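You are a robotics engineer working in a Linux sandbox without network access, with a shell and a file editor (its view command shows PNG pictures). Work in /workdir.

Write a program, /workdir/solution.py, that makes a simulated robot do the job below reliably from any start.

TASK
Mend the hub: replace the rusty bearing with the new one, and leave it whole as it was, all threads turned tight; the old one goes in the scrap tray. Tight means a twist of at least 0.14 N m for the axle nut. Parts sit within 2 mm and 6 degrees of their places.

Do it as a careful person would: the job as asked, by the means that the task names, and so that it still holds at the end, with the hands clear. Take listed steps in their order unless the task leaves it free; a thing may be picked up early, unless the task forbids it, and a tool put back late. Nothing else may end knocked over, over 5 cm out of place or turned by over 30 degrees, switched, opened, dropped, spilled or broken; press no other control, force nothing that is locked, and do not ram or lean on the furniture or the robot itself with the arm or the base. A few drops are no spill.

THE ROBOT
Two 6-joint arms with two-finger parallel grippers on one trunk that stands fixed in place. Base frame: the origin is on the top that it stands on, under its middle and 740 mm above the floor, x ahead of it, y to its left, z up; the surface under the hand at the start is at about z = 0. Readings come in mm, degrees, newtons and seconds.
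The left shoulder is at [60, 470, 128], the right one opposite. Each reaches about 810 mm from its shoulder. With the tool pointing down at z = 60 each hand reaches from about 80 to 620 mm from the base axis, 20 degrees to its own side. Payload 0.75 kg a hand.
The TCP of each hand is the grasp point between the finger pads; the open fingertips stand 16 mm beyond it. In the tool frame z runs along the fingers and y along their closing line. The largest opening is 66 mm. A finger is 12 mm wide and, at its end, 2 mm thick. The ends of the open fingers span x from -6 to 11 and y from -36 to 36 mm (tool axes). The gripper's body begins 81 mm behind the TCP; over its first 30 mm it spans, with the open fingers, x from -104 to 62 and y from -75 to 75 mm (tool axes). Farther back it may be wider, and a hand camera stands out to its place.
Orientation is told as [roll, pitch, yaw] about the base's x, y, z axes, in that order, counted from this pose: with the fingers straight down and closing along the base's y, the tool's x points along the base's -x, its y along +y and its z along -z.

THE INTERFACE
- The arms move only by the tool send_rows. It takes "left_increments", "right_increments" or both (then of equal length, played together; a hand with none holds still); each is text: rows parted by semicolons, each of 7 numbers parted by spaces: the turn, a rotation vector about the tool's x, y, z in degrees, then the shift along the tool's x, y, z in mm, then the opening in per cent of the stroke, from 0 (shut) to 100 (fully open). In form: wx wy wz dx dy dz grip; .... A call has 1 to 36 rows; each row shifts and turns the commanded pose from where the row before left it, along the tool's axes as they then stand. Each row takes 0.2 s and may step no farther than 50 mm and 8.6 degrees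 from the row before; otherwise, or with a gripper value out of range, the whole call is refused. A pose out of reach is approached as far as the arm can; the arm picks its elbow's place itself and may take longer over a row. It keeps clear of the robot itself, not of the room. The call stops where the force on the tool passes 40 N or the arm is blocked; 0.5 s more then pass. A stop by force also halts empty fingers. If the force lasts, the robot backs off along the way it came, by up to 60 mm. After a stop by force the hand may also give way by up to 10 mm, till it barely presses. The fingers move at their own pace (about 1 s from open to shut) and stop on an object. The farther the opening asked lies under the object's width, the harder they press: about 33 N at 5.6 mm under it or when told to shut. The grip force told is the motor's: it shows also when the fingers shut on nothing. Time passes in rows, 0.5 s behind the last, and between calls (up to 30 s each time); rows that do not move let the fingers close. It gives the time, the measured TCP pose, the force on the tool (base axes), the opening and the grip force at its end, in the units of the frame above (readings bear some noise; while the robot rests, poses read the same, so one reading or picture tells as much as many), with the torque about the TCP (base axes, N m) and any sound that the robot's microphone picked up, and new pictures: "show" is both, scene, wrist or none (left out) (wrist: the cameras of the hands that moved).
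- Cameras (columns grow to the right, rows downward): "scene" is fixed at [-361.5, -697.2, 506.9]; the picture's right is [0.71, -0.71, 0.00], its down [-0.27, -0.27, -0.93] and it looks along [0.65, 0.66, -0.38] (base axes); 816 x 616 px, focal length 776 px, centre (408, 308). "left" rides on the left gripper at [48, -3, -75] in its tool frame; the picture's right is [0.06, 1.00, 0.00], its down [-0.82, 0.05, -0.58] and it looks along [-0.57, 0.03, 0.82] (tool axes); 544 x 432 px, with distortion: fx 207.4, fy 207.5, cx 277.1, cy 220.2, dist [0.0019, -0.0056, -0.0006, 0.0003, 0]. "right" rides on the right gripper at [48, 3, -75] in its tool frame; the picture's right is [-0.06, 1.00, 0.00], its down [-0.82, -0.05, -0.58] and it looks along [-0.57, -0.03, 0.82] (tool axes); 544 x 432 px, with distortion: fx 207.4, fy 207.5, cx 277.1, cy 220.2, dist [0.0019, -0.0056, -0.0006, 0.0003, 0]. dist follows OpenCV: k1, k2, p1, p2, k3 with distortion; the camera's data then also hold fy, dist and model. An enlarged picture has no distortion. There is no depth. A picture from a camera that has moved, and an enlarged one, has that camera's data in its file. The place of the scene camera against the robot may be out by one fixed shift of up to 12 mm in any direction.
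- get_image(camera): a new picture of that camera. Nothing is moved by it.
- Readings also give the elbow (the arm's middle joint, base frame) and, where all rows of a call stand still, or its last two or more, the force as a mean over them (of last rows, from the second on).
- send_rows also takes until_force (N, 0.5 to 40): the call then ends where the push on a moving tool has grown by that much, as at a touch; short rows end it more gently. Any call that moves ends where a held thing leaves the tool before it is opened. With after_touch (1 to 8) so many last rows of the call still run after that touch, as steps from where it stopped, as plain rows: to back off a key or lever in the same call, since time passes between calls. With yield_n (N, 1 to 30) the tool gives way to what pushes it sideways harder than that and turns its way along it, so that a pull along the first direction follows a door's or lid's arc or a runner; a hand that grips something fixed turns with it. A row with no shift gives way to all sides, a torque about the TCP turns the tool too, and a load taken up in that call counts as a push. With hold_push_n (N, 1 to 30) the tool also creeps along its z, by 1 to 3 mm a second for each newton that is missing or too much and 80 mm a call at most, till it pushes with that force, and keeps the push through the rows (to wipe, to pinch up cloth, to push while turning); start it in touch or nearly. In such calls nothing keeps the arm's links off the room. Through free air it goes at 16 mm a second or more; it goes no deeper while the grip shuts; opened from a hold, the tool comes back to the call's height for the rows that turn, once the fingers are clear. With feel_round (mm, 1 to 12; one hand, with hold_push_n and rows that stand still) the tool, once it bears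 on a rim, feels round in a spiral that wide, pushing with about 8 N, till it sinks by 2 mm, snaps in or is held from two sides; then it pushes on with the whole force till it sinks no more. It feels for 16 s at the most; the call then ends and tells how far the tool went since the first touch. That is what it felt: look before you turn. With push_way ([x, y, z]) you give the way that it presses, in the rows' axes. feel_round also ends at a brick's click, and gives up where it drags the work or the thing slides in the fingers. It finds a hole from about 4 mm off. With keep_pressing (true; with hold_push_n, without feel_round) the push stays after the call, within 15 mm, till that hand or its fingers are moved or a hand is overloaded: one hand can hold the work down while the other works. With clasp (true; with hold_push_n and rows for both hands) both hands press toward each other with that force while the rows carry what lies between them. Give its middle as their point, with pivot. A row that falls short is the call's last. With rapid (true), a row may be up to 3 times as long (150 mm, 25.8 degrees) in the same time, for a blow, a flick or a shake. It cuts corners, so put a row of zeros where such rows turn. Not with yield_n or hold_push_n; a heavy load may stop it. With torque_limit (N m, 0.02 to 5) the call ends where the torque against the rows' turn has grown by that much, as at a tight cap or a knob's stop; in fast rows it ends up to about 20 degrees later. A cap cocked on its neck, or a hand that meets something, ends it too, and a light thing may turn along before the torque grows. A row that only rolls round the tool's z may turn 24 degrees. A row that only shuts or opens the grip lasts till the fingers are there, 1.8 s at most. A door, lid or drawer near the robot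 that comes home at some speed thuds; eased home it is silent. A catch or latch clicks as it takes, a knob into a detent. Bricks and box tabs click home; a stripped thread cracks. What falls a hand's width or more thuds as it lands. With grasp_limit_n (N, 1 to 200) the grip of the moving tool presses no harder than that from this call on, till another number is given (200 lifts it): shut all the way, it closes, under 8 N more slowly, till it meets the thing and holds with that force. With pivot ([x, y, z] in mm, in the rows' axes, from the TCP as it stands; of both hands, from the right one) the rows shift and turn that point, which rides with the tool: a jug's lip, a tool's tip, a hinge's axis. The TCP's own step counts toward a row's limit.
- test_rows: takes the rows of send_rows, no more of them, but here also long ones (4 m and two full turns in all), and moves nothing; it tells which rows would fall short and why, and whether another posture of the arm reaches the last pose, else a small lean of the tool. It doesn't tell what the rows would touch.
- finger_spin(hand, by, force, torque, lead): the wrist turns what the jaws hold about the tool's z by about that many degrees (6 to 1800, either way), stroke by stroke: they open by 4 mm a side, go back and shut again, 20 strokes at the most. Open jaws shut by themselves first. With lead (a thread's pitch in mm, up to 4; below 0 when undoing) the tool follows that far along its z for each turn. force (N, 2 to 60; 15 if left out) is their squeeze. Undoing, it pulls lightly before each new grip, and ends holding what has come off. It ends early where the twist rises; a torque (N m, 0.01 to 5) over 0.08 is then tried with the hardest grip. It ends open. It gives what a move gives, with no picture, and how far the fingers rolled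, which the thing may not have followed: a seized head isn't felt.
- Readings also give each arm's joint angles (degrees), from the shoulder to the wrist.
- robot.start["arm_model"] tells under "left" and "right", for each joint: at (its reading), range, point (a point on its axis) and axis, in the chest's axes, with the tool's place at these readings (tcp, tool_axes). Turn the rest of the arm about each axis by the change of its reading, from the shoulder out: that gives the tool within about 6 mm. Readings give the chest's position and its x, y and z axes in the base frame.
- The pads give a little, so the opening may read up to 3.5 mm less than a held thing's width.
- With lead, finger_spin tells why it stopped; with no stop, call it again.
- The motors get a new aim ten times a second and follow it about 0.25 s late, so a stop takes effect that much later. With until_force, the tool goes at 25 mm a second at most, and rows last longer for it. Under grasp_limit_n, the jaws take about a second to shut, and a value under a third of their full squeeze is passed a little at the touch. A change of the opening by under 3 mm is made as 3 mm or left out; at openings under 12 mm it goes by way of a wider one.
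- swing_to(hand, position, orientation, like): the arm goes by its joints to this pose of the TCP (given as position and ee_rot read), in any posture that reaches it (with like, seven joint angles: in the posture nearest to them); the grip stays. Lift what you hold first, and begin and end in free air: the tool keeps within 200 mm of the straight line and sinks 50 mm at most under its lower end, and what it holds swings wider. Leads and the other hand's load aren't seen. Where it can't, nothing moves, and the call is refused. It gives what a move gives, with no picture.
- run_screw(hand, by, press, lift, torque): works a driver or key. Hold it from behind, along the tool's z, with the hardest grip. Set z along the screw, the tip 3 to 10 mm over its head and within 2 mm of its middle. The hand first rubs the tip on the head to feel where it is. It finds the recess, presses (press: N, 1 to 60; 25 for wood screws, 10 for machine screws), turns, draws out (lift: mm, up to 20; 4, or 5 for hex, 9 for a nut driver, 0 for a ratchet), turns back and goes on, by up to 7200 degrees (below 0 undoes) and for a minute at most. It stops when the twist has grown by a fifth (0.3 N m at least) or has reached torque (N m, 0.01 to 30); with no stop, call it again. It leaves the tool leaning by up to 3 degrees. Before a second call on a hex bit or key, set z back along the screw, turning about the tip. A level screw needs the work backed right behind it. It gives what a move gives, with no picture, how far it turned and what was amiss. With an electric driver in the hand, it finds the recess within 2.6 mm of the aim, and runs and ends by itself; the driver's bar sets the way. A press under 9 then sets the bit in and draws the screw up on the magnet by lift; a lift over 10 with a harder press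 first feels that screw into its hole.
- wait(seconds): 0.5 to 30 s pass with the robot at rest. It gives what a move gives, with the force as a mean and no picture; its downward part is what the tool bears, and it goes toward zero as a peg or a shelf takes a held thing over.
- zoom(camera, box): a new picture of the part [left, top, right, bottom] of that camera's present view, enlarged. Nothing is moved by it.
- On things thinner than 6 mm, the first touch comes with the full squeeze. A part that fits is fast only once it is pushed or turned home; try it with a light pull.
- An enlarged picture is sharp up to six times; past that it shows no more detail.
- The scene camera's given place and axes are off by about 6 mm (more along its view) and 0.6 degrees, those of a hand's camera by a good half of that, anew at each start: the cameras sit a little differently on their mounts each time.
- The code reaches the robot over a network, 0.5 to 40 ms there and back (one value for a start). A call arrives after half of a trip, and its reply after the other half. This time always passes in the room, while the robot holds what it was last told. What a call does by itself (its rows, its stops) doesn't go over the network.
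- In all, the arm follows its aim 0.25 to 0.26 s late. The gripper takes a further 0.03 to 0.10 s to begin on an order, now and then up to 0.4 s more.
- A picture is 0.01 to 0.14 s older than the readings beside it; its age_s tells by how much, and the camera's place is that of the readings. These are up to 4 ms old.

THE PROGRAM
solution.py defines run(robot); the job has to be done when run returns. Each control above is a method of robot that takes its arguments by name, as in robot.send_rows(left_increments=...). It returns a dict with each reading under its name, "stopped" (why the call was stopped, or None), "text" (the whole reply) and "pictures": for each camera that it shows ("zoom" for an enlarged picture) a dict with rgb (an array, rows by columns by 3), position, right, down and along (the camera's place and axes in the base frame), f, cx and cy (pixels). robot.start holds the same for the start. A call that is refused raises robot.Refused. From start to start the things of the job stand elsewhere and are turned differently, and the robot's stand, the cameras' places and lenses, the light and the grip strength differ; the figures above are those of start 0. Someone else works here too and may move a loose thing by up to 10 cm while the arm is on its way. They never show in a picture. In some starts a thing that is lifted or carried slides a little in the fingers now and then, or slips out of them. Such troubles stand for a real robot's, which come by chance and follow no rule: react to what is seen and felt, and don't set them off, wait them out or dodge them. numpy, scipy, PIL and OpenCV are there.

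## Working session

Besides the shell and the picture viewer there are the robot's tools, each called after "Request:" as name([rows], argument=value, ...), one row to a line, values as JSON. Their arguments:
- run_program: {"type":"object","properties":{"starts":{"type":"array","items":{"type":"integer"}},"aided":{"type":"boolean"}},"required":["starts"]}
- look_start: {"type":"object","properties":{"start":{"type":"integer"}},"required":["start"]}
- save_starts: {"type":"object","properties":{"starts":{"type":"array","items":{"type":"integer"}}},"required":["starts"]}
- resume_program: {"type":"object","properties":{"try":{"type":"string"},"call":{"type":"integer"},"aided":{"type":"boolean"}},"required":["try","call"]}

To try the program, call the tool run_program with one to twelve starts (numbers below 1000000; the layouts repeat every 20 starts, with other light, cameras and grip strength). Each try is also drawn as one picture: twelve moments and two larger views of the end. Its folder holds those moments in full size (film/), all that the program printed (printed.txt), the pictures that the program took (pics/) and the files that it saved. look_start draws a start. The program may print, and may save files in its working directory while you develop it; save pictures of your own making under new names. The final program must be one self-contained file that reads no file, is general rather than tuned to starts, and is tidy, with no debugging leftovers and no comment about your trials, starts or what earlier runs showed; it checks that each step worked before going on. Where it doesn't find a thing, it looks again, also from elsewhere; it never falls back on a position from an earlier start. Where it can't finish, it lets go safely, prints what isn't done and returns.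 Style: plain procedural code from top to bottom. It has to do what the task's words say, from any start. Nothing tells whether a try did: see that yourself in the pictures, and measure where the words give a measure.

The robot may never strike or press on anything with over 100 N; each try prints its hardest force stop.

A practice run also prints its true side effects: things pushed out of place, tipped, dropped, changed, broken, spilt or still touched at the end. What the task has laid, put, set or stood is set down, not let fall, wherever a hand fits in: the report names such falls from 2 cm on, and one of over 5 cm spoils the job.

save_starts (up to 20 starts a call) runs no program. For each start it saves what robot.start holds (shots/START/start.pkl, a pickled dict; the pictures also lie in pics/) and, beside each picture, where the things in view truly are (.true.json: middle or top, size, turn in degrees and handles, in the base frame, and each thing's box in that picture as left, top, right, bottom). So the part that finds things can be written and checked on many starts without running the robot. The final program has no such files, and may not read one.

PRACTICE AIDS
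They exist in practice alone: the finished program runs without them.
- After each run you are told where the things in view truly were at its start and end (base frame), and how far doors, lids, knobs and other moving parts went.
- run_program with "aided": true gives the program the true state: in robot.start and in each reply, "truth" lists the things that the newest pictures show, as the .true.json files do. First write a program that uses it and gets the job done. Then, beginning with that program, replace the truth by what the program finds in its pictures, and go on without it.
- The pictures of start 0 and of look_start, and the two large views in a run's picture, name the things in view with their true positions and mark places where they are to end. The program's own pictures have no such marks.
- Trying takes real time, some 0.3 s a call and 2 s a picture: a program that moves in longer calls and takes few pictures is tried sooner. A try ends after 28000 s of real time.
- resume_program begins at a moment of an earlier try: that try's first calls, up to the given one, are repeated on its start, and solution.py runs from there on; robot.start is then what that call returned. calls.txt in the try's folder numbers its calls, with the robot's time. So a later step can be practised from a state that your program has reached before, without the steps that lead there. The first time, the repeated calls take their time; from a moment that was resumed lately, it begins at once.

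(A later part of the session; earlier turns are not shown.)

Request:
run_program(starts=[15], aided=true)

```text
start 15: the program ran to its end; ended at 0 s after 10 calls; force stops 0; side effects: none; picture: runs/002_start15/film.png
truly, at the start (base frame, mm): new bearing middle [225.0, -296.0, 8.0], turned -104.0 degrees; trailer hub middle [175.0, -150.0, 67.0], turned -90.0 degrees; dust cap middle [175.0, -150.0, 100.0], turned -90.0 degrees; scrap tray top [205.0, 80.0, 4.0], turned -90.0 degrees; fuse holder middle [270.0, 595.0, 10.0], turned -90.0 degrees; pushrod middle [280.0, -690.0, 42.0], turned -90.0 degrees; leaflet middle [543.0, -41.0, 133.0], turned -99.0 degrees
truly, at the end (base frame, mm): new bearing middle [225.0, -296.0, 8.0], turned -104.0 degrees; trailer hub middle [175.0, -150.0, 67.0], turned -90.0 degrees; dust cap middle [175.0, -150.0, 100.0], turned -90.0 degrees; scrap tray top [205.0, 80.0, 4.0], turned -90.0 degrees; fuse holder middle [270.0, 595.0, 10.0], turned -90.0 degrees; pushrod middle [280.0, -690.0, 42.0], turned -90.0 degrees; leaflet middle [543.0, -41.0, 133.0], turned -99.0 degrees
-0.9591]), 'along': array([ 0.7773,  0.5618, -0.2831]), 'f': 1795.2, 'cx': 106.8, 'cy': 337.7, 'age_s': 0.051, 'rgb': (616, 816, 3)}
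{'position': array([-420.3, -515.3,  409.8]), 'right': array([ 0.5858, -0.8105,  0.    ]), 'down': array([-0.2294, -0.1658, -0.9591]), 'along': array([ 0.7773,  0.5618, -0.2831]), 'f': 4406.5, 'cx': 60.8, 'cy': 716.8, 'age_s': 0.034, 'rgb': (616, 816, 3)}
{'position': array([-420.3, -515.3,  409.8]), 'right': array([ 0.5858, -0.8105,  0.    ]), 'down': array([-0.2294, -0.1658, -0.9591]), 'along': array([ 0.7773,  0.5618, -0.2831]), 'f': 4406.5, 'cx': -499.2, 'cy': 688.8, 'age_s': 0.051, 'rgb': (616, 816, 3)}
{'position': array([-420.3, -515.3,  409.8]), 'right': array([ 0.5858, -0.8105,  0.    ]), 'down': array([-0.2294, -0.1658, -0.9591]), 'along': array([ 0.7773,  0.5618, -0.2831]), 'f': 4406.5, 'cx': -919.2, 'cy': 660.8, 'age_s': 0.034, 'rgb': (616, 816, 3)}
{'position': array([-420.3, -515.3,  409.8]), 'right': array([ 0.5858, -0.8105,  0.    ]), 'down': array([-0.2294, -0.1658, -0.9591]), 'along': array([ 0.7773,  0.5618, -0.2831]), 'f': 4406.5, 'cx': 172.8, 'cy': 380.8, 'age_s': 0.041, 'rgb': (616, 816, 3)}
{'position': array([-420.3, -515.3,  409.8]), 'right': array([ 0.5858, -0.8105,  0.    ]), 'down': array([-0.2294, -0.1658, -0.9591]), 'along': array([ 0.7773,  0.5618, -0.2831]), 'f': 4406.5, 'cx': -331.2, 'cy': 324.8, 'age_s': 0.024, 'rgb': (616, 816, 3)}
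{'position': array([-420.3, -515.3,  409.8]), 'right': array([ 0.5858, -0.8105,  0.    ]), 'down': array([-0.2294, -0.1658, -0.9591]), 'along': array([ 0.7773,  0.5618, -0.2831]), 'f': 4406.5, 'cx': 172.8, 'cy': 72.8, 'age_s': 0.031, 'rgb': (616, 816, 3)}
{'position': array([-420.3, -515.3,  409.8]), 'right': array([ 0.5858, -0.8105,  0.    ]), 'down': array([-0.2294, -0.1658, -0.9591]), 'along': array([ 0.7773,  0.5618, -0.2831]), 'f': 4406.5, 'cx': -443.2, 'cy': -11.2, 'age_s': 0.048, 'rgb': (616, 816, 3)}
{'position': array([-420.3, -515.3,  409.8]), 'right': array([ 0.5858, -0.8105,  0.    ]), 'down': array([-0.2294, -0.1658, -0.9591]), 'along': array([ 0.7773,  0.5618, -0.2831]), 'f': 2769.8, 'cx': 225.0, 'cy': -218.2, 'age_s': 0.021, 'rgb': (616, 816, 3)}
{'position': array([-420.3, -515.3,  409.8]), 'right': array([ 0.5858, -0.8105,  0.    ]), 'down': array([-0.2294, -0.1658, -0.9591]), 'along': array([ 0.7773,  0.5618, -0.2831]), 'f': 8026.1, 'cx': -1652.4, 'cy': -1803.4, 'age_s': 0.028, 'rgb': (616, 816, 3)}
10.20 times; it has an f, cx and cy of its own
```

```bash
cd /workdir; ls -R runs/002_start15 | head -60; head -5 runs/002_start15/printed.txt; cat runs/002_start15/calls.txt
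```

```text
runs/002_start15:
calls.txt
film
film.png
pics
printed.txt
solution.py

runs/002_start15/film:
00_0s.png
01_0s.png
02_0s.png
03_0s.png
04_0s.png
05_0s.png
06_0s.png
07_0s.png
08_0s.png
09_0s.png
10_0s.png
11_0s.png

runs/002_start15/pics:
000_left.json
000_left.png
000_right.json
000_right.png
000_scene.json
000_scene.png
001_zoom.json
001_zoom.png
002_zoom.json
002_zoom.png
003_zoom.json
003_zoom.png
004_zoom.json
004_zoom.png
005_zoom.json
005_zoom.png
006_zoom.json
006_zoom.png
007_zoom.json
007_zoom.png
008_zoom.json
008_zoom.png
009_zoom.json
009_zoom.png
010_zoom.json
010_zoom.png
/workdir/runs/002_start15 ['.link', 'solution.py', 'printed.txt', 'pics'] 3.13.15 (main, Aug  5 2026, 12:25:43) [GCC 15.3.0]
['Refused', 'start']
{'position': array([-420.3, -515.3,  409.8]), 'right': array([ 0.5858, -0.8105,  0.    ]), 'down': array([-0.2294, -0.1658, -0.9591]), 'along': array([ 0.7773,  0.5618, -0.2831]), 'f': 1795.2, 'cx': 106.8, 'cy': 337.7, 'age_s': 0.051, 'rgb': (616, 816, 3)}
{'position': array([-420.3, -515.3,  409.8]), 'right': array([ 0.5858, -0.8105,  0.    ]), 'down': array([-0.2294, -0.1658, -0.9591]), 'along': array([ 0.7773,  0.5618, -0.2831]), 'f': 4406.5, 'cx': 60.8, 'cy': 716.8, 'age_s': 0.034, 'rgb': (616, 816, 3)}
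{'position': array([-420.3, -515.3,  409.8]), 'right': array([ 0.5858, -0.8105,  0.    ]), 'down': array([-0.2294, -0.1658, -0.9591]), 'along': array([ 0.7773,  0.5618, -0.2831]), 'f': 4406.5, 'cx': -499.2, 'cy': 688.8, 'age_s': 0.051, 'rgb': (616, 816, 3)}
1 0.0 s zoom
2 0.1 s zoom
3 0.1 s zoom
4 0.2 s zoom
5 0.2 s zoom
6 0.3 s zoom
7 0.3 s zoom
8 0.4 s zoom
9 0.4 s zoom
10 0.5 s zoom
```

View /workdir/runs/002_start15/pics/001_zoom.png

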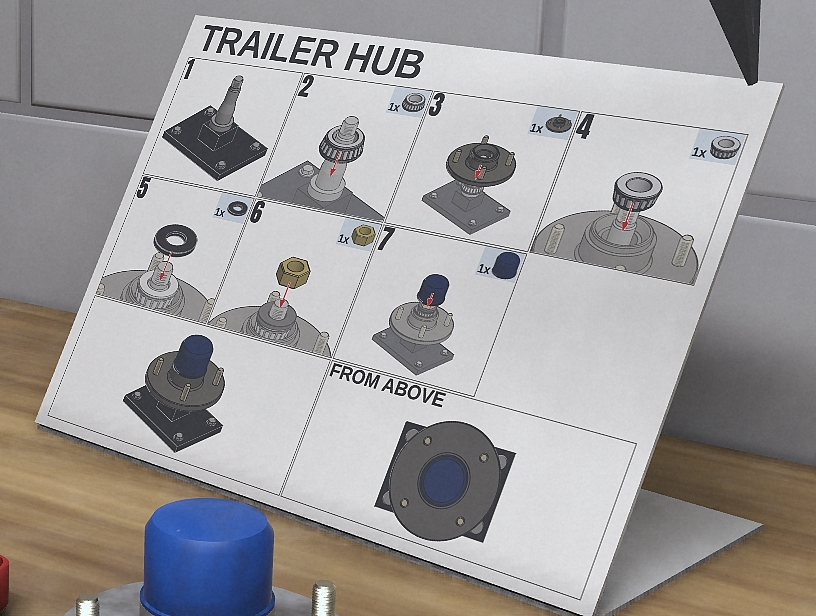

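```bash
cd /workdir; python3 -c "
import cv2,numpy as np
ims=[cv2.imread(f'runs/002_start15/pics/{i:03d}_zoom.png') for i in (2,4,5,6,9,10)]
cv2.imwrite('dev/a.png',np.vstack([np.hstack(ims[r*2:r*2+2]) for r in range(3)]))
"
```

```text
(no output)
```

View /workdir/dev/a.png

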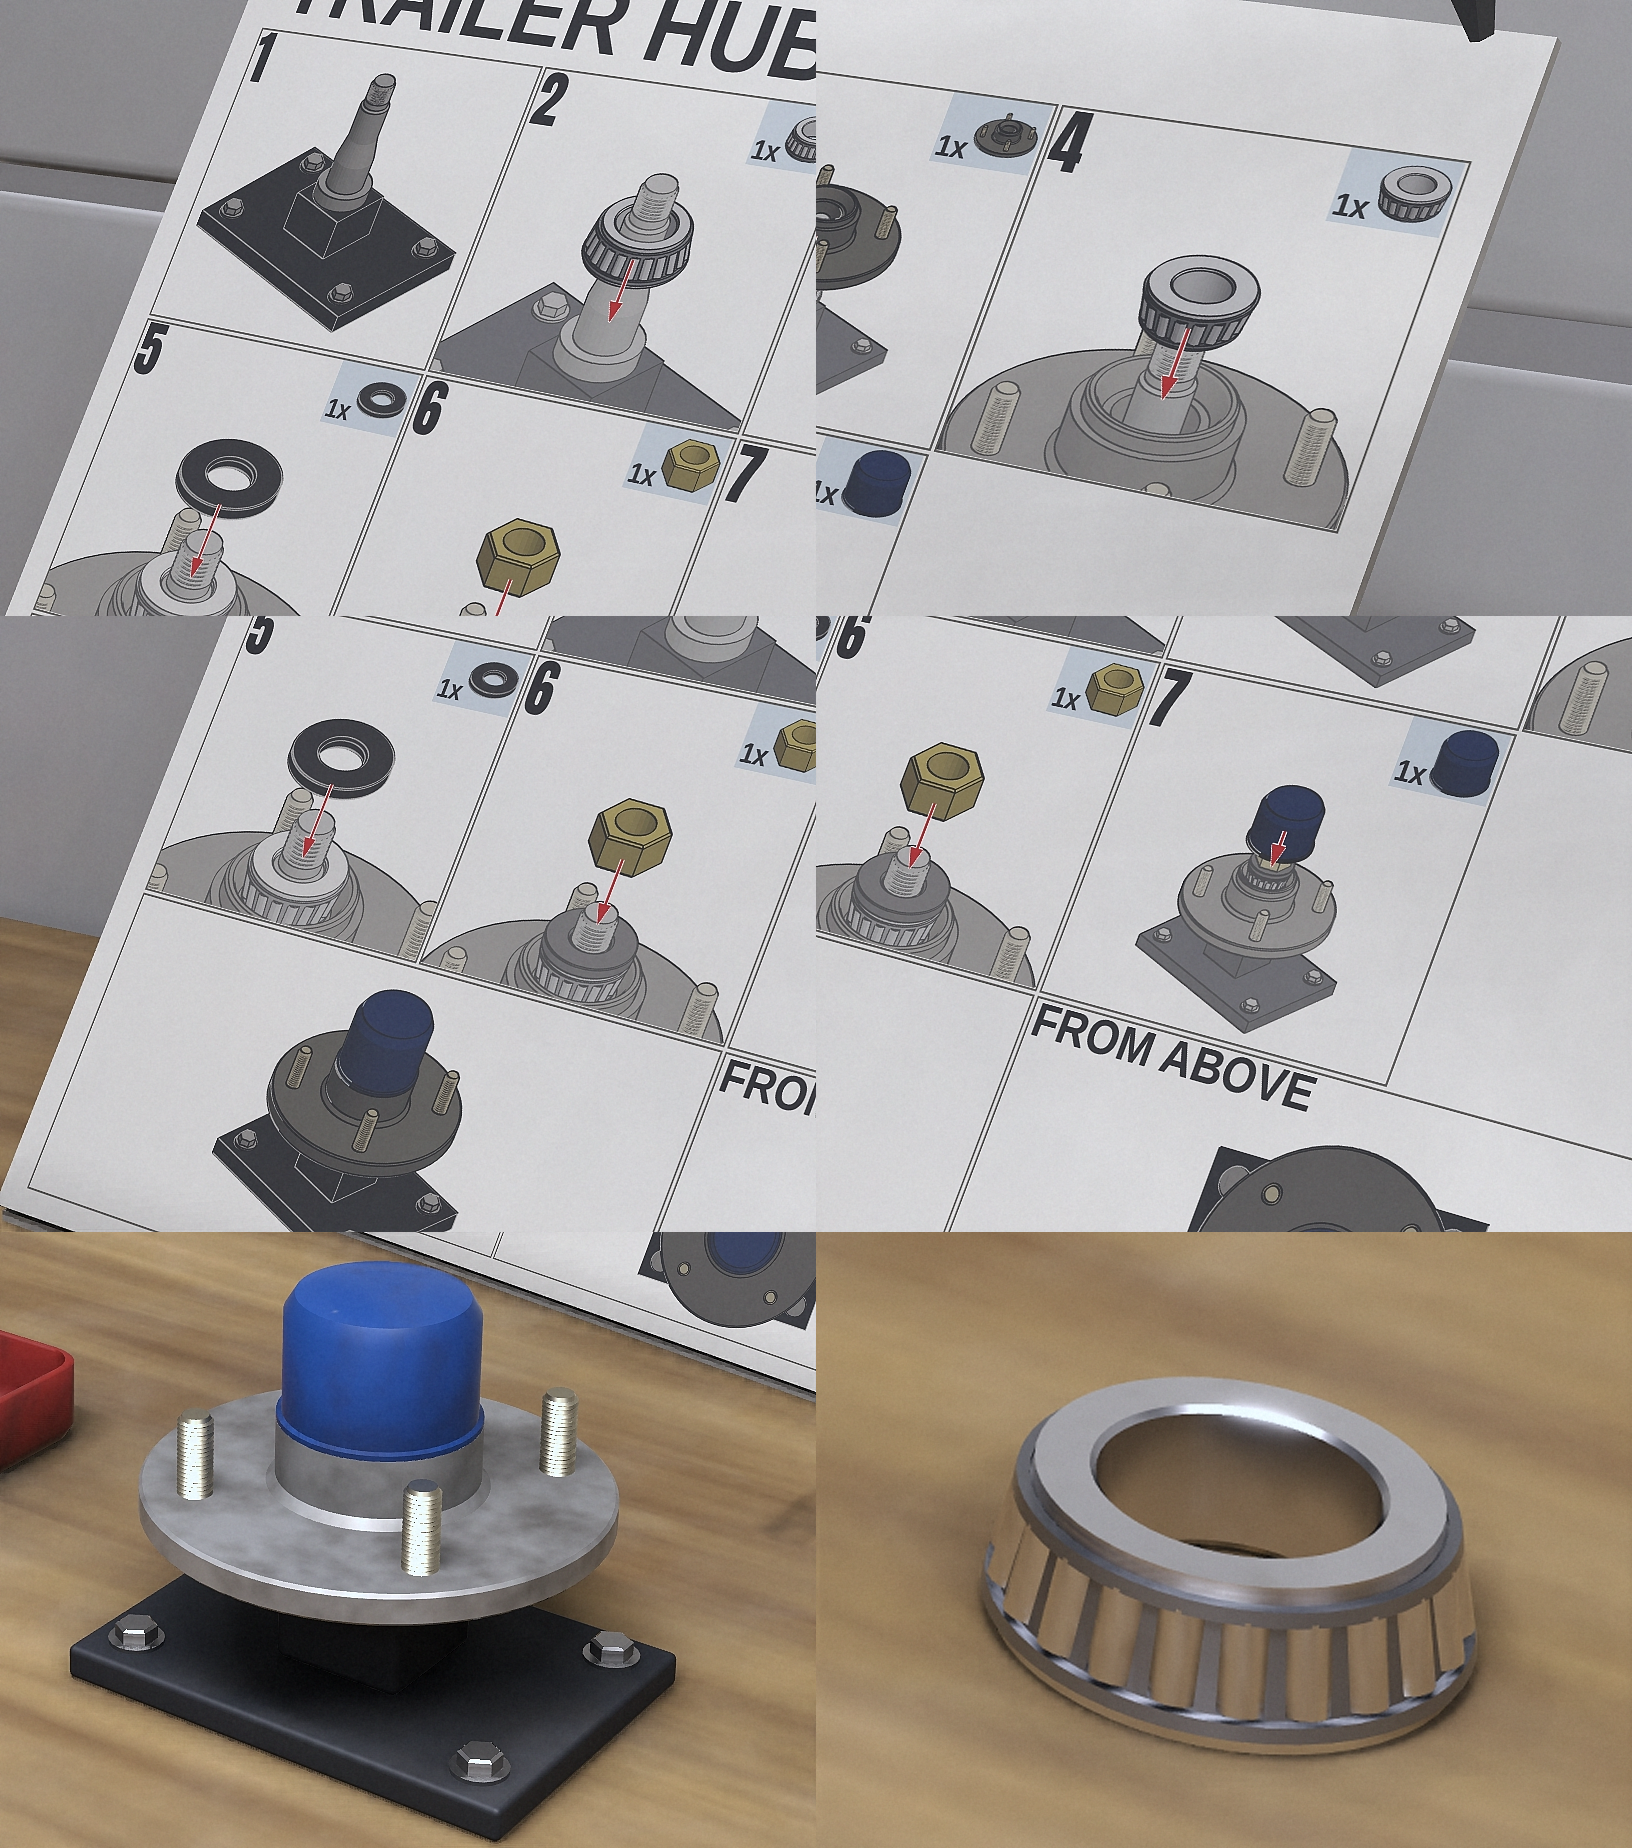

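```bash
cd /workdir; cat > dev/lib0.py <<'E'
import numpy as np, cv2, pickle
from scipy.spatial.transform import Rotation as Rot
np.set_printoptions(precision=2, suppress=True, linewidth=160)
DOWN=np.diag([-1.,1,-1])
def rot(rpy): return Rot.from_euler('xyz',rpy,degrees=True).as_matrix()@DOWN
def rpy(R): return Rot.from_matrix(R@DOWN).as_euler('xyz',degrees=True)
def pose(r,h='right'): return np.array(r[h+'_position']),rot(r[h+'_ee_rot'])
def rows_between(p0,R0,p1,R1,grip,step=30,ang=7,n=None):
    rv=Rot.from_matrix(R0.T@R1).as_rotvec(degrees=True)
    if n is None: n=int(max(1,np.ceil(np.linalg.norm(p1-p0)/step),np.ceil(np.linalg.norm(rv)/ang)))
    out=[];R=R0
    for i in range(n):
        d=R.T@(p1-p0)/n
        out.append([*(rv/n),*d,grip]); R=R@Rot.from_rotvec(rv/n,degrees=True).as_matrix()
    return out
def txt(rows): return '; '.join(' '.join(f'{v:.3f}' for v in r) for r in rows)
def brief(r,h='right'):
    return f"t={r['time_s']} p={r[h+'_position']} rpy={r[h+'_ee_rot']} F={r[h+'_contact_force']} T={r[h+'_ft_torque']} gap={r[h+'_finger_gap']} gf={r[h+'_grasp_force']} q={r[h+'_joint angles']} stop={r['stopped']}"
E
cat > solution.py <<'E'
import sys
sys.path.insert(0,'/workdir/dev')
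from lib0 import *
def run(robot):
    r=robot.start
    p,R=pose(r)
    print(brief(r))
    for k in range(2):
        r=robot.send_rows(right_increments='0 0 0 0 0 0 100; 0 0 0 0 0 0 100')
        print('still',brief(r))
    print(r['text']); print(r.keys())
    log=[]
    for tp,ty in (([175,-150,230],0),([175,-150,180],0),([175,-150,230],0),([175,-150,180],45),([175,-150,180],90),([175,-150,180],-45),([175,-150,180],0)):
        tp=np.array(tp,float); tR=rot([0,0,ty])
        r=robot.send_rows(right_increments=txt(rows_between(p,R,tp,tR,100)),show='wrist')
        p,R=tp,tR
        print(tp,ty,brief(r)); log.append(r)
        r=robot.send_rows(right_increments='0 0 0 0 0 0 100; 0 0 0 0 0 0 100')
        print('  still',brief(r))
    for d in ([1,0,0],[1,0,0],[1,0,0],[1,0,0],[-1,0,0],[-1,0,0],[-1,0,0],[-1,0,0],[-1,0,0],[-1,0,0],[0,1,0],[0,1,0],[0,1,0],[0,1,0],[0,-1,0],[0,-1,0],[0,-1,0],[0,-1,0],[0,-1,0],[0,0,-1],[0,0,-1],[0,0,-1],[0,0,-1],[0,0,1],[0,0,1],[0,0,1],[0,0,1],[0,0,1],[0,0,1]):
        tp=p+d
        r=robot.send_rows(right_increments=txt(rows_between(p,R,tp,R,100)))
        p=tp
        print(tp,brief(r))
    for g in (100,50,0):
        r=robot.send_rows(right_increments=f'0 0 0 0 0 0 {g}',show='both')
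        print(brief(r)); log.append(r)
        r=robot.zoom(camera='right',box=[170,90,390,265]); log.append(r)
        print(r['text'])
    pickle.dump(log,open('log.pkl','wb'))
E
```

```text
(no output)
```

Request:
run_program(starts=[15], aided=true)

```text
start 15: the program ran to its end; ended at 48 s after 51 calls; force stops 0; side effects: none; picture: runs/003_start15/film.png
truly, at the start (base frame, mm): new bearing middle [225.0, -296.0, 8.0], turned -104.0 degrees; trailer hub middle [175.0, -150.0, 67.0], turned -90.0 degrees; dust cap middle [175.0, -150.0, 100.0], turned -90.0 degrees; scrap tray top [205.0, 80.0, 4.0], turned -90.0 degrees; fuse holder middle [270.0, 595.0, 10.0], turned -90.0 degrees; pushrod middle [280.0, -690.0, 42.0], turned -90.0 degrees; leaflet middle [543.0, -41.0, 133.0], turned -99.0 degrees
truly, at the end (base frame, mm): new bearing middle [225.0, -296.0, 8.0], turned -104.0 degrees; trailer hub middle [175.0, -150.0, 67.0], turned -90.0 degrees; dust cap middle [175.0, -150.0, 100.0], turned -90.0 degrees; scrap tray top [205.0, 80.0, 4.0], turned -90.0 degrees; scrap tray middle [205.0, 80.0, 14.0], turned -90.0 degrees; fuse holder middle [270.0, 595.0, 10.0], turned -90.0 degrees; leaflet middle [543.0, -41.0, 133.0], turned -99.0 degrees
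173. -151.  179.] t=38.2 p=[174.6, -150.2, 176.5] rpy=[-0.7, -0.4, -0.2] F=[2.3, 6.8, 2.6] T=[-0.09, 0.1, -0.03] gap=65.9 gf=0.1 q=[70.6, -2.5, 0.0, 102.9, -0.6, 80.2, 70.9] stop=None
[ 173. -151.  178.] t=38.9 p=[174.5, -150.6, 175.5] rpy=[-0.7, -0.4, -0.2] F=[2.6, 7.3, 1.7] T=[-0.05, 0.1, -0.04] gap=65.9 gf=0.1 q=[70.6, -2.5, 0.0, 103.1, -0.6, 80.0, 70.9] stop=None
[ 173. -151.  177.] t=39.7 p=[174.6, -150.4, 175.1] rpy=[-0.6, -0.4, -0.2] F=[1.8, 6.3, 1.6] T=[-0.04, 0.06, -0.02] gap=65.9 gf=0.1 q=[70.6, -2.5, 0.0, 103.2, -0.6, 79.8, 70.9] stop=None
[ 173. -151.  176.] t=40.4 p=[174.9, -150.2, 174.6] rpy=[-0.5, -0.5, -0.2] F=[0.9, 5.1, 2.7] T=[-0.08, 0.09, -0.06] gap=65.9 gf=0.1 q=[70.6, -2.5, 0.0, 103.3, -0.6, 79.6, 70.9] stop=None
[ 173. -151.  177.] t=41.2 p=[174.7, -150.5, 174.4] rpy=[-0.6, -0.4, -0.2] F=[2.2, 5.5, 1.1] T=[0.14, 0.02, 0.02] gap=65.9 gf=0.0 q=[70.6, -2.5, 0.0, 103.4, -0.6, 79.6, 70.9] stop=None
[ 173. -151.  178.] t=41.9 p=[174.4, -151.2, 174.3] rpy=[-0.8, -0.4, -0.2] F=[0.8, 0.8, -1.0] T=[0.12, 0.0, 0.0] gap=65.9 gf=0.1 q=[70.6, -2.5, 0.0, 103.4, -0.6, 79.8, 70.9] stop=None
[ 173. -151.  179.] t=42.6 p=[174.2, -151.7, 174.3] rpy=[-0.9, -0.3, -0.2] F=[1.5, 1.7, -0.9] T=[0.12, 0.0, 0.01] gap=65.9 gf=0.0 q=[70.6, -2.5, 0.0, 103.4, -0.6, 80.0, 70.9] stop=None
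[ 173. -151.  180.] t=43.4 p=[173.8, -152.3, 174.5] rpy=[-1.1, -0.3, -0.2] F=[-0.6, 0.3, -4.2] T=[0.13, 0.01, -0.04] gap=65.9 gf=0.0 q=[70.6, -2.5, 0.0, 103.3, -0.6, 80.2, 70.9] stop=None
[ 173. -151.  181.] t=44.1 p=[173.5, -152.9, 174.5] rpy=[-1.3, -0.2, -0.2] F=[-0.1, -1.2, -4.5] T=[0.1, 0.03, 0.03] gap=65.9 gf=0.0 q=[70.6, -2.6, 0.0, 103.3, -0.6, 80.4, 70.9] stop=None
[ 173. -151.  182.] t=44.9 p=[173.9, -152.7, 175.8] rpy=[-1.3, -0.2, -0.2] F=[-1.0, -0.5, -4.4] T=[0.08, 0.02, -0.01] gap=65.9 gf=0.1 q=[70.6, -2.6, 0.0, 103.1, -0.6, 80.6, 70.9] stop=None
t=45.6 p=[173.9, -152.6, 175.9] rpy=[-1.2, -0.2, -0.2] F=[0.0, -1.3, -5.8] T=[0.16, -0.03, 0.0] gap=65.9 gf=0.1 q=[70.6, -2.6, 0.0, 103.1, -0.6, 80.6, 70.9] stop=None
2.47 times; it has an f, cx and cy of its own
t=46.8 p=[173.9, -152.5, 176.2] rpy=[-1.2, -0.2, -0.2] F=[0.2, -1.7, -2.7] T=[0.01, 0.06, 0.0] gap=32.9 gf=0.1 q=[70.6, -2.6, 0.0, 103.0, -0.6, 80.6, 70.9] stop=None
2.47 times; it has an f, cx and cy of its own
t=48.0 p=[173.7, -152.7, 176.5] rpy=[-1.2, -0.3, -0.2] F=[0.6, 1.1, -1.9] T=[-0.07, 0.06, 0.05] gap=0.0 gf=24.6 q=[70.6, -2.6, 0.0, 103.0, -0.6, 80.6, 70.9] stop=None
2.47 times; it has an f, cx and cy of its own
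```

```bash
cd /workdir; head -72 runs/003_start15/printed.txt | cut -c1-190; ls runs/003_start15/pics | grep png
```

```text
t=0.0 p=[307.9, -345.7, 316.9] rpy=[-0.2, 1.0, 0.1] F=[0.1, 0.5, -0.6] T=[-0.04, 0.0, 0.0] gap=65.9 gf=0.1 q=[26.4, -12.6, 0.0, 86.6, 0.3, 107.1, 26.4] stop=None
still t=0.9 p=[307.9, -345.4, 316.9] rpy=[-0.1, 1.0, 0.1] F=[-1.8, -0.6, -1.8] T=[-0.07, -0.08, -0.08] gap=65.9 gf=0.0 q=[26.4, -12.6, 0.0, 86.6, 0.4, 107.1, 26.4] stop=None
still t=1.9 p=[307.9, -345.4, 316.9] rpy=[-0.1, 1.0, 0.1] F=[-1.0, -0.2, -1.0] T=[-0.05, -0.05, -0.05] gap=65.9 gf=0.0 q=[26.4, -12.6, 0.0, 86.6, 0.4, 107.1, 26.4] stop=None
time_s: 1.9
left_position: [300.0, 470.0, 312.1]
left_ee_rot: [0.0, 0.9, -0.2]
left_contact_force: [-1.1, -0.1, -2.4]
left_mean force: [-1.1, -0.64, -1.49]
left_ft_torque: [0.04, -0.13, 0.05]
left_finger_gap: 65.9
left_grasp_force: 0.1
left_joint angles: [0.0, -19.8, 0.0, 94.1, 0.0, 106.7, -0.3]
left_elbow: [14.1, 470.0, 430.0]
right_position: [307.9, -345.4, 316.9]
right_ee_rot: [-0.1, 1.0, 0.1]
right_contact_force: [-1.0, -0.2, -1.0]
right_mean force: [-1.53, -0.13, -1.53]
right_ft_torque: [-0.05, -0.05, -0.05]
right_finger_gap: 65.9
right_grasp_force: 0.0
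right_joint angles: [26.4, -12.6, 0.0, 86.6, 0.4, 107.1, 26.4]
right_elbow: [53.0, -473.0, 434.1]
right joints allow a turn about the tool's z of: [140.0, -200.0]
chest position: [0.0, 0.0, 128.0]
chest axes: [[1.0, 0.0, 0.0], [0.0, 1.0, 0.0], [0.0, 0.0, 1.0]]
dict_keys(['stopped', 'text', 'time_s', 'left_position', 'left_ee_rot', 'left_contact_force', 'left_mean force', 'left_ft_torque', 'left_finger_gap', 'left_grasp_force', 'left_joint angles',
[ 175. -150.  230.] 0 t=4.2 p=[175.7, -153.3, 226.9] rpy=[-0.9, -0.2, 0.3] F=[-2.0, -7.4, -3.1] T=[-0.08, 0.12, 0.09] gap=65.9 gf=0.1 q=[70.2, -3.7, 0.0, 94.6, -0.4, 89.9, 69.8] stop=None
  still t=5.2 p=[176.0, -152.8, 226.9] rpy=[-0.8, -0.2, 0.3] F=[-2.2, -6.4, -3.2] T=[-0.09, 0.13, 0.08] gap=65.9 gf=0.2 q=[70.2, -3.6, 0.0, 94.5, -0.5, 89.8, 69.9] stop=None
[ 175. -150.  180.] 0 t=6.1 p=[176.7, -150.8, 181.7] rpy=[-0.2, -0.5, 0.3] F=[0.8, -0.2, 3.2] T=[-0.05, 0.1, 0.06] gap=65.9 gf=0.1 q=[70.2, -3.0, 0.0, 102.4, -0.5, 80.6, 69.9] stop=None
  still t=7.1 p=[176.7, -151.1, 180.3] rpy=[-0.2, -0.5, 0.4] F=[0.3, -1.0, 2.8] T=[-0.08, 0.1, 0.1] gap=65.9 gf=0.1 q=[70.2, -2.9, 0.0, 102.7, -0.5, 80.3, 69.9] stop=None
[ 175. -150.  230.] 0 t=8.0 p=[175.9, -151.7, 220.2] rpy=[-1.6, 0.0, 0.2] F=[1.5, 0.9, -4.2] T=[0.09, 0.06, 0.08] gap=65.9 gf=0.1 q=[70.3, -2.9, 0.0, 95.0, -0.5, 89.5, 70.1] stop=None
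  still t=9.0 p=[176.0, -151.5, 222.1] rpy=[-1.5, 0.0, 0.2] F=[0.7, -0.4, -4.8] T=[0.12, 0.05, 0.04] gap=65.9 gf=0.1 q=[70.3, -2.9, 0.0, 94.6, -0.5, 89.7, 70.1] stop=None
[ 175. -150.  180.] 45 t=11.1 p=[176.6, -149.8, 181.6] rpy=[-0.4, -0.3, 44.7] F=[-0.6, 0.6, 4.6] T=[-0.09, 0.05, -0.09] gap=65.9 gf=0.2 q=[70.3, -2.9, 0.0, 102.3, -0.5, 80.5, 25.6] stop=None
  still t=12.1 p=[176.8, -150.4, 180.7] rpy=[-0.6, -0.2, 44.7] F=[0.3, -1.4, 1.5] T=[0.03, 0.1, -0.11] gap=65.9 gf=0.0 q=[70.3, -2.8, 0.0, 102.5, -0.6, 80.5, 25.6] stop=None
[ 175. -150.  180.] 90 t=14.0 p=[176.6, -150.5, 180.5] rpy=[-0.5, 0.3, 89.7] F=[-0.8, 0.2, 2.0] T=[-0.12, -0.07, -0.09] gap=65.9 gf=0.0 q=[70.3, -2.8, 0.0, 102.5, -0.6, 80.5, -19.4] stop=Non
  still t=15.0 p=[176.6, -150.6, 180.4] rpy=[-0.5, 0.3, 89.8] F=[-0.6, 0.4, 1.4] T=[-0.08, -0.04, -0.08] gap=65.9 gf=0.0 q=[70.3, -2.8, 0.0, 102.5, -0.6, 80.5, -19.4] stop=None
[ 175. -150.  180.] -45 t=19.5 p=[176.6, -150.6, 179.5] rpy=[0.0, -0.7, -44.6] F=[-0.3, -2.5, -0.1] T=[0.1, -0.11, 0.08] gap=65.9 gf=0.0 q=[70.3, -2.7, 0.0, 102.5, -0.6, 80.4, 115.0] stop=No
  still t=20.5 p=[176.4, -150.8, 179.5] rpy=[0.0, -0.7, -44.8] F=[-0.7, -2.0, -0.4] T=[0.06, -0.07, 0.14] gap=65.9 gf=0.0 q=[70.3, -2.7, 0.0, 102.5, -0.6, 80.5, 115.1] stop=None
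[ 175. -150.  180.] 0 t=22.4 p=[176.4, -150.3, 179.4] rpy=[-0.4, -0.5, -0.5] F=[0.4, 2.4, 2.3] T=[-0.08, 0.08, -0.11] gap=65.9 gf=0.0 q=[70.3, -2.7, 0.0, 102.6, -0.5, 80.4, 70.9] stop=None
  still t=23.4 p=[176.4, -150.4, 179.3] rpy=[-0.4, -0.5, -0.5] F=[1.2, 2.2, 1.1] T=[-0.06, 0.09, -0.07] gap=65.9 gf=0.1 q=[70.3, -2.7, 0.0, 102.6, -0.5, 80.4, 70.8] stop=None
[ 176. -150.  180.] t=24.1 p=[176.4, -150.4, 179.3] rpy=[-0.4, -0.5, -0.3] F=[-1.2, 0.7, 1.9] T=[-0.04, 0.12, -0.1] gap=65.9 gf=0.0 q=[70.3, -2.7, 0.0, 102.6, -0.5, 80.4, 70.7] stop=None
[ 177. -150.  180.] t=24.8 p=[176.4, -150.4, 179.2] rpy=[-0.4, -0.5, -0.2] F=[-2.5, -1.9, 0.6] T=[-0.06, 0.09, -0.1] gap=65.9 gf=0.1 q=[70.3, -2.7, 0.0, 102.6, -0.5, 80.4, 70.6] stop=None
[ 178. -150.  180.] t=25.6 p=[177.4, -150.6, 179.1] rpy=[-0.4, -0.5, -0.1] F=[-3.0, -3.2, 0.3] T=[-0.07, 0.11, -0.14] gap=65.9 gf=0.1 q=[70.1, -2.7, 0.0, 102.6, -0.5, 80.4, 70.3] stop=None
[ 179. -150.  180.] t=26.3 p=[178.3, -151.1, 179.2] rpy=[-0.4, -0.5, -0.1] F=[-2.2, -3.2, -0.2] T=[-0.08, 0.12, -0.14] gap=65.9 gf=0.0 q=[70.0, -2.7, 0.0, 102.6, -0.5, 80.3, 70.1] stop=None
[ 178. -150.  180.] t=27.1 p=[178.3, -151.1, 179.2] rpy=[-0.4, -0.5, -0.1] F=[-0.5, -1.0, 0.9] T=[-0.09, 0.08, 0.03] gap=65.9 gf=0.0 q=[70.0, -2.7, 0.0, 102.6, -0.5, 80.3, 70.1] stop=None
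[ 177. -150.  180.] t=27.8 p=[178.3, -151.1, 179.1] rpy=[-0.4, -0.5, -0.1] F=[-0.6, -1.1, 1.6] T=[-0.01, 0.07, 0.01] gap=65.9 gf=0.1 q=[70.0, -2.7, 0.0, 102.6, -0.5, 80.3, 70.1] stop=None
[ 176. -150.  180.] t=28.6 p=[178.3, -151.1, 179.1] rpy=[-0.4, -0.5, -0.1] F=[-0.3, -0.4, 1.0] T=[-0.05, 0.08, 0.07] gap=65.9 gf=0.1 q=[70.0, -2.7, 0.0, 102.6, -0.5, 80.3, 70.2] stop=None
[ 175. -150.  180.] t=29.3 p=[177.6, -150.8, 179.1] rpy=[-0.4, -0.5, -0.3] F=[1.7, -1.4, 0.5] T=[0.09, 0.03, 0.09] gap=65.9 gf=0.1 q=[70.1, -2.7, 0.0, 102.6, -0.6, 80.3, 70.4] stop=None
[ 174. -150.  180.] t=30.0 p=[177.5, -150.7, 179.0] rpy=[-0.4, -0.5, -0.3] F=[1.4, 2.4, 2.0] T=[-0.05, 0.1, 0.08] gap=65.9 gf=0.1 q=[70.1, -2.7, 0.0, 102.6, -0.6, 80.3, 70.5] stop=None
[ 173. -150.  180.] t=30.8 p=[176.1, -150.0, 179.0] rpy=[-0.4, -0.5, -0.3] F=[1.8, 3.0, 1.7] T=[-0.09, 0.08, 0.08] gap=65.9 gf=0.1 q=[70.4, -2.7, 0.0, 102.6, -0.6, 80.3, 70.7] stop=None
[ 173. -149.  180.] t=31.5 p=[176.0, -150.0, 178.9] rpy=[-0.4, -0.5, -0.3] F=[2.1, 2.2, 2.7] T=[-0.09, 0.11, 0.1] gap=65.9 gf=0.0 q=[70.4, -2.7, 0.0, 102.6, -0.6, 80.3, 70.7] stop=None
[ 173. -148.  180.] t=32.3 p=[175.6, -149.9, 178.8] rpy=[-0.4, -0.5, -0.3] F=[0.5, -2.2, 0.0] T=[-0.08, 0.09, 0.06] gap=65.9 gf=0.2 q=[70.5, -2.7, 0.0, 102.6, -0.6, 80.3, 70.8] stop=None
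[ 173. -147.  180.] t=33.0 p=[175.1, -149.6, 177.8] rpy=[-0.6, -0.4, -0.3] F=[-0.4, -6.7, -1.4] T=[-0.02, 0.07, 0.07] gap=65.9 gf=0.0 q=[70.6, -2.5, 0.0, 102.6, -0.6, 80.3, 70.9] stop=None
[ 173. -146.  180.] t=33.7 p=[175.1, -149.5, 177.8] rpy=[-0.6, -0.4, -0.2] F=[-1.6, -6.1, -1.3] T=[-0.01, 0.04, 0.11] gap=65.9 gf=0.0 q=[70.6, -2.5, 0.0, 102.6, -0.6, 80.3, 70.9] stop=None
[ 173. -147.  180.] t=34.5 p=[175.1, -149.4, 177.9] rpy=[-0.5, -0.4, -0.2] F=[-0.6, -4.5, -1.6] T=[0.04, 0.04, 0.05] gap=65.9 gf=0.0 q=[70.6, -2.5, 0.0, 102.6, -0.6, 80.3, 70.9] stop=None
[ 173. -148.  180.] t=35.2 p=[175.1, -149.3, 177.9] rpy=[-0.5, -0.4, -0.2] F=[0.7, 0.3, 0.9] T=[-0.01, 0.05, 0.09] gap=65.9 gf=0.0 q=[70.6, -2.5, 0.0, 102.6, -0.6, 80.3, 70.9] stop=None
[ 173. -149.  180.] t=36.0 p=[175.0, -149.3, 177.9] rpy=[-0.5, -0.4, -0.2] F=[0.3, -0.7, -0.5] T=[-0.05, 0.09, 0.06] gap=65.9 gf=0.0 q=[70.6, -2.5, 0.0, 102.6, -0.6, 80.3, 70.9] stop=None
[ 173. -150.  180.] t=36.7 p=[175.0, -149.4, 177.9] rpy=[-0.6, -0.4, -0.2] F=[1.8, 4.9, 2.7] T=[-0.07, 0.08, 0.05] gap=65.9 gf=0.0 q=[70.6, -2.5, 0.0, 102.6, -0.6, 80.3, 70.9] stop=None
[ 173. -151.  180.] t=37.5 p=[174.9, -149.8, 177.3] rpy=[-0.6, -0.4, -0.2] F=[2.6, 6.7, 2.6] T=[-0.09, 0.07, -0.01] gap=65.9 gf=0.0 q=[70.6, -2.5, 0.0, 102.7, -0.6, 80.3, 70.9] stop=None
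[ 173. -151.  179.] t=38.2 p=[174.6, -150.2, 176.5] rpy=[-0.7, -0.4, -0.2] F=[2.3, 6.8, 2.6] T=[-0.09, 0.1, -0.03] gap=65.9 gf=0.1 q=[70.6, -2.5, 0.0, 102.9, -0.6, 80.2, 70.9] stop=None
[ 173. -151.  178.] t=38.9 p=[174.5, -150.6, 175.5] rpy=[-0.7, -0.4, -0.2] F=[2.6, 7.3, 1.7] T=[-0.05, 0.1, -0.04] gap=65.9 gf=0.1 q=[70.6, -2.5, 0.0, 103.1, -0.6, 80.0, 70.9] stop=None
[ 173. -151.  177.] t=39.7 p=[174.6, -150.4, 175.1] rpy=[-0.6, -0.4, -0.2] F=[1.8, 6.3, 1.6] T=[-0.04, 0.06, -0.02] gap=65.9 gf=0.1 q=[70.6, -2.5, 0.0, 103.2, -0.6, 79.8, 70.9] stop=None
[ 173. -151.  176.] t=40.4 p=[174.9, -150.2, 174.6] rpy=[-0.5, -0.5, -0.2] F=[0.9, 5.1, 2.7] T=[-0.08, 0.09, -0.06] gap=65.9 gf=0.1 q=[70.6, -2.5, 0.0, 103.3, -0.6, 79.6, 70.9] stop=None
[ 173. -151.  177.] t=41.2 p=[174.7, -150.5, 174.4] rpy=[-0.6, -0.4, -0.2] F=[2.2, 5.5, 1.1] T=[0.14, 0.02, 0.02] gap=65.9 gf=0.0 q=[70.6, -2.5, 0.0, 103.4, -0.6, 79.6, 70.9] stop=None
[ 173. -151.  178.] t=41.9 p=[174.4, -151.2, 174.3] rpy=[-0.8, -0.4, -0.2] F=[0.8, 0.8, -1.0] T=[0.12, 0.0, 0.0] gap=65.9 gf=0.1 q=[70.6, -2.5, 0.0, 103.4, -0.6, 79.8, 70.9] stop=None
[ 173. -151.  179.] t=42.6 p=[174.2, -151.7, 174.3] rpy=[-0.9, -0.3, -0.2] F=[1.5, 1.7, -0.9] T=[0.12, 0.0, 0.01] gap=65.9 gf=0.0 q=[70.6, -2.5, 0.0, 103.4, -0.6, 80.0, 70.9] stop=None
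[ 173. -151.  180.] t=43.4 p=[173.8, -152.3, 174.5] rpy=[-1.1, -0.3, -0.2] F=[-0.6, 0.3, -4.2] T=[0.13, 0.01, -0.04] gap=65.9 gf=0.0 q=[70.6, -2.5, 0.0, 103.3, -0.6, 80.2, 70.9] stop=None
[ 173. -151.  181.] t=44.1 p=[173.5, -152.9, 174.5] rpy=[-1.3, -0.2, -0.2] F=[-0.1, -1.2, -4.5] T=[0.1, 0.03, 0.03] gap=65.9 gf=0.0 q=[70.6, -2.6, 0.0, 103.3, -0.6, 80.4, 70.9] stop=None
[ 173. -151.  182.] t=44.9 p=[173.9, -152.7, 175.8] rpy=[-1.3, -0.2, -0.2] F=[-1.0, -0.5, -4.4] T=[0.08, 0.02, -0.01] gap=65.9 gf=0.1 q=[70.6, -2.6, 0.0, 103.1, -0.6, 80.6, 70.9] stop=None
t=45.6 p=[173.9, -152.6, 175.9] rpy=[-1.2, -0.2, -0.2] F=[0.0, -1.3, -5.8] T=[0.16, -0.03, 0.0] gap=65.9 gf=0.1 q=[70.6, -2.6, 0.0, 103.1, -0.6, 80.6, 70.9] stop=None
2.47 times; it has an f, cx and cy of its own
t=46.8 p=[173.9, -152.5, 176.2] rpy=[-1.2, -0.2, -0.2] F=[0.2, -1.7, -2.7] T=[0.01, 0.06, 0.0] gap=32.9 gf=0.1 q=[70.6, -2.6, 0.0, 103.0, -0.6, 80.6, 70.9] stop=None
000_left.png
000_right.png
000_scene.png
003_right.png
006_right.png
008_right.png
010_right.png
013_right.png
015_right.png
018_right.png
053_right.png
053_scene.png
054_zoom.png
055_right.png
055_scene.png
056_zoom.png
057_right.png
057_scene.png
058_zoom.png
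```

```bash
cd /workdir; cat > dev/mont.py <<'E'
import sys,cv2,numpy as np
out=sys.argv[1]; cols=int(sys.argv[2]); W=int(sys.argv[3]); ims=[]
for f in sys.argv[4:]:
    im=cv2.imread(f); H=int(W*0.79)
    s=min(W/im.shape[1],H/im.shape[0]); im=cv2.resize(im,None,fx=s,fy=s,interpolation=cv2.INTER_AREA if s<1 else cv2.INTER_CUBIC)
    c=np.zeros((H,W,3),np.uint8); c[:min(H,im.shape[0]),:min(W,im.shape[1])]=im[:H,:W]
    cv2.putText(c,f.split('/')[-1][:-4],(5,18),0,0.55,(0,255,255),2); ims.append(c)
while len(ims)%cols: ims.append(ims[0]*0)
cv2.imwrite(out,np.vstack([np.hstack(ims[i:i+cols]) for i in range(0,len(ims),cols)]))
E
cd runs/003_start15/pics; python3 /workdir/dev/mont.py /workdir/dev/a.png 3 544 003_right.png 006_right.png 010_right.png 013_right.png 055_right.png 057_right.png 054_zoom.png 056_zoom.png 058_zoom.png
```

```text
(no output)
```

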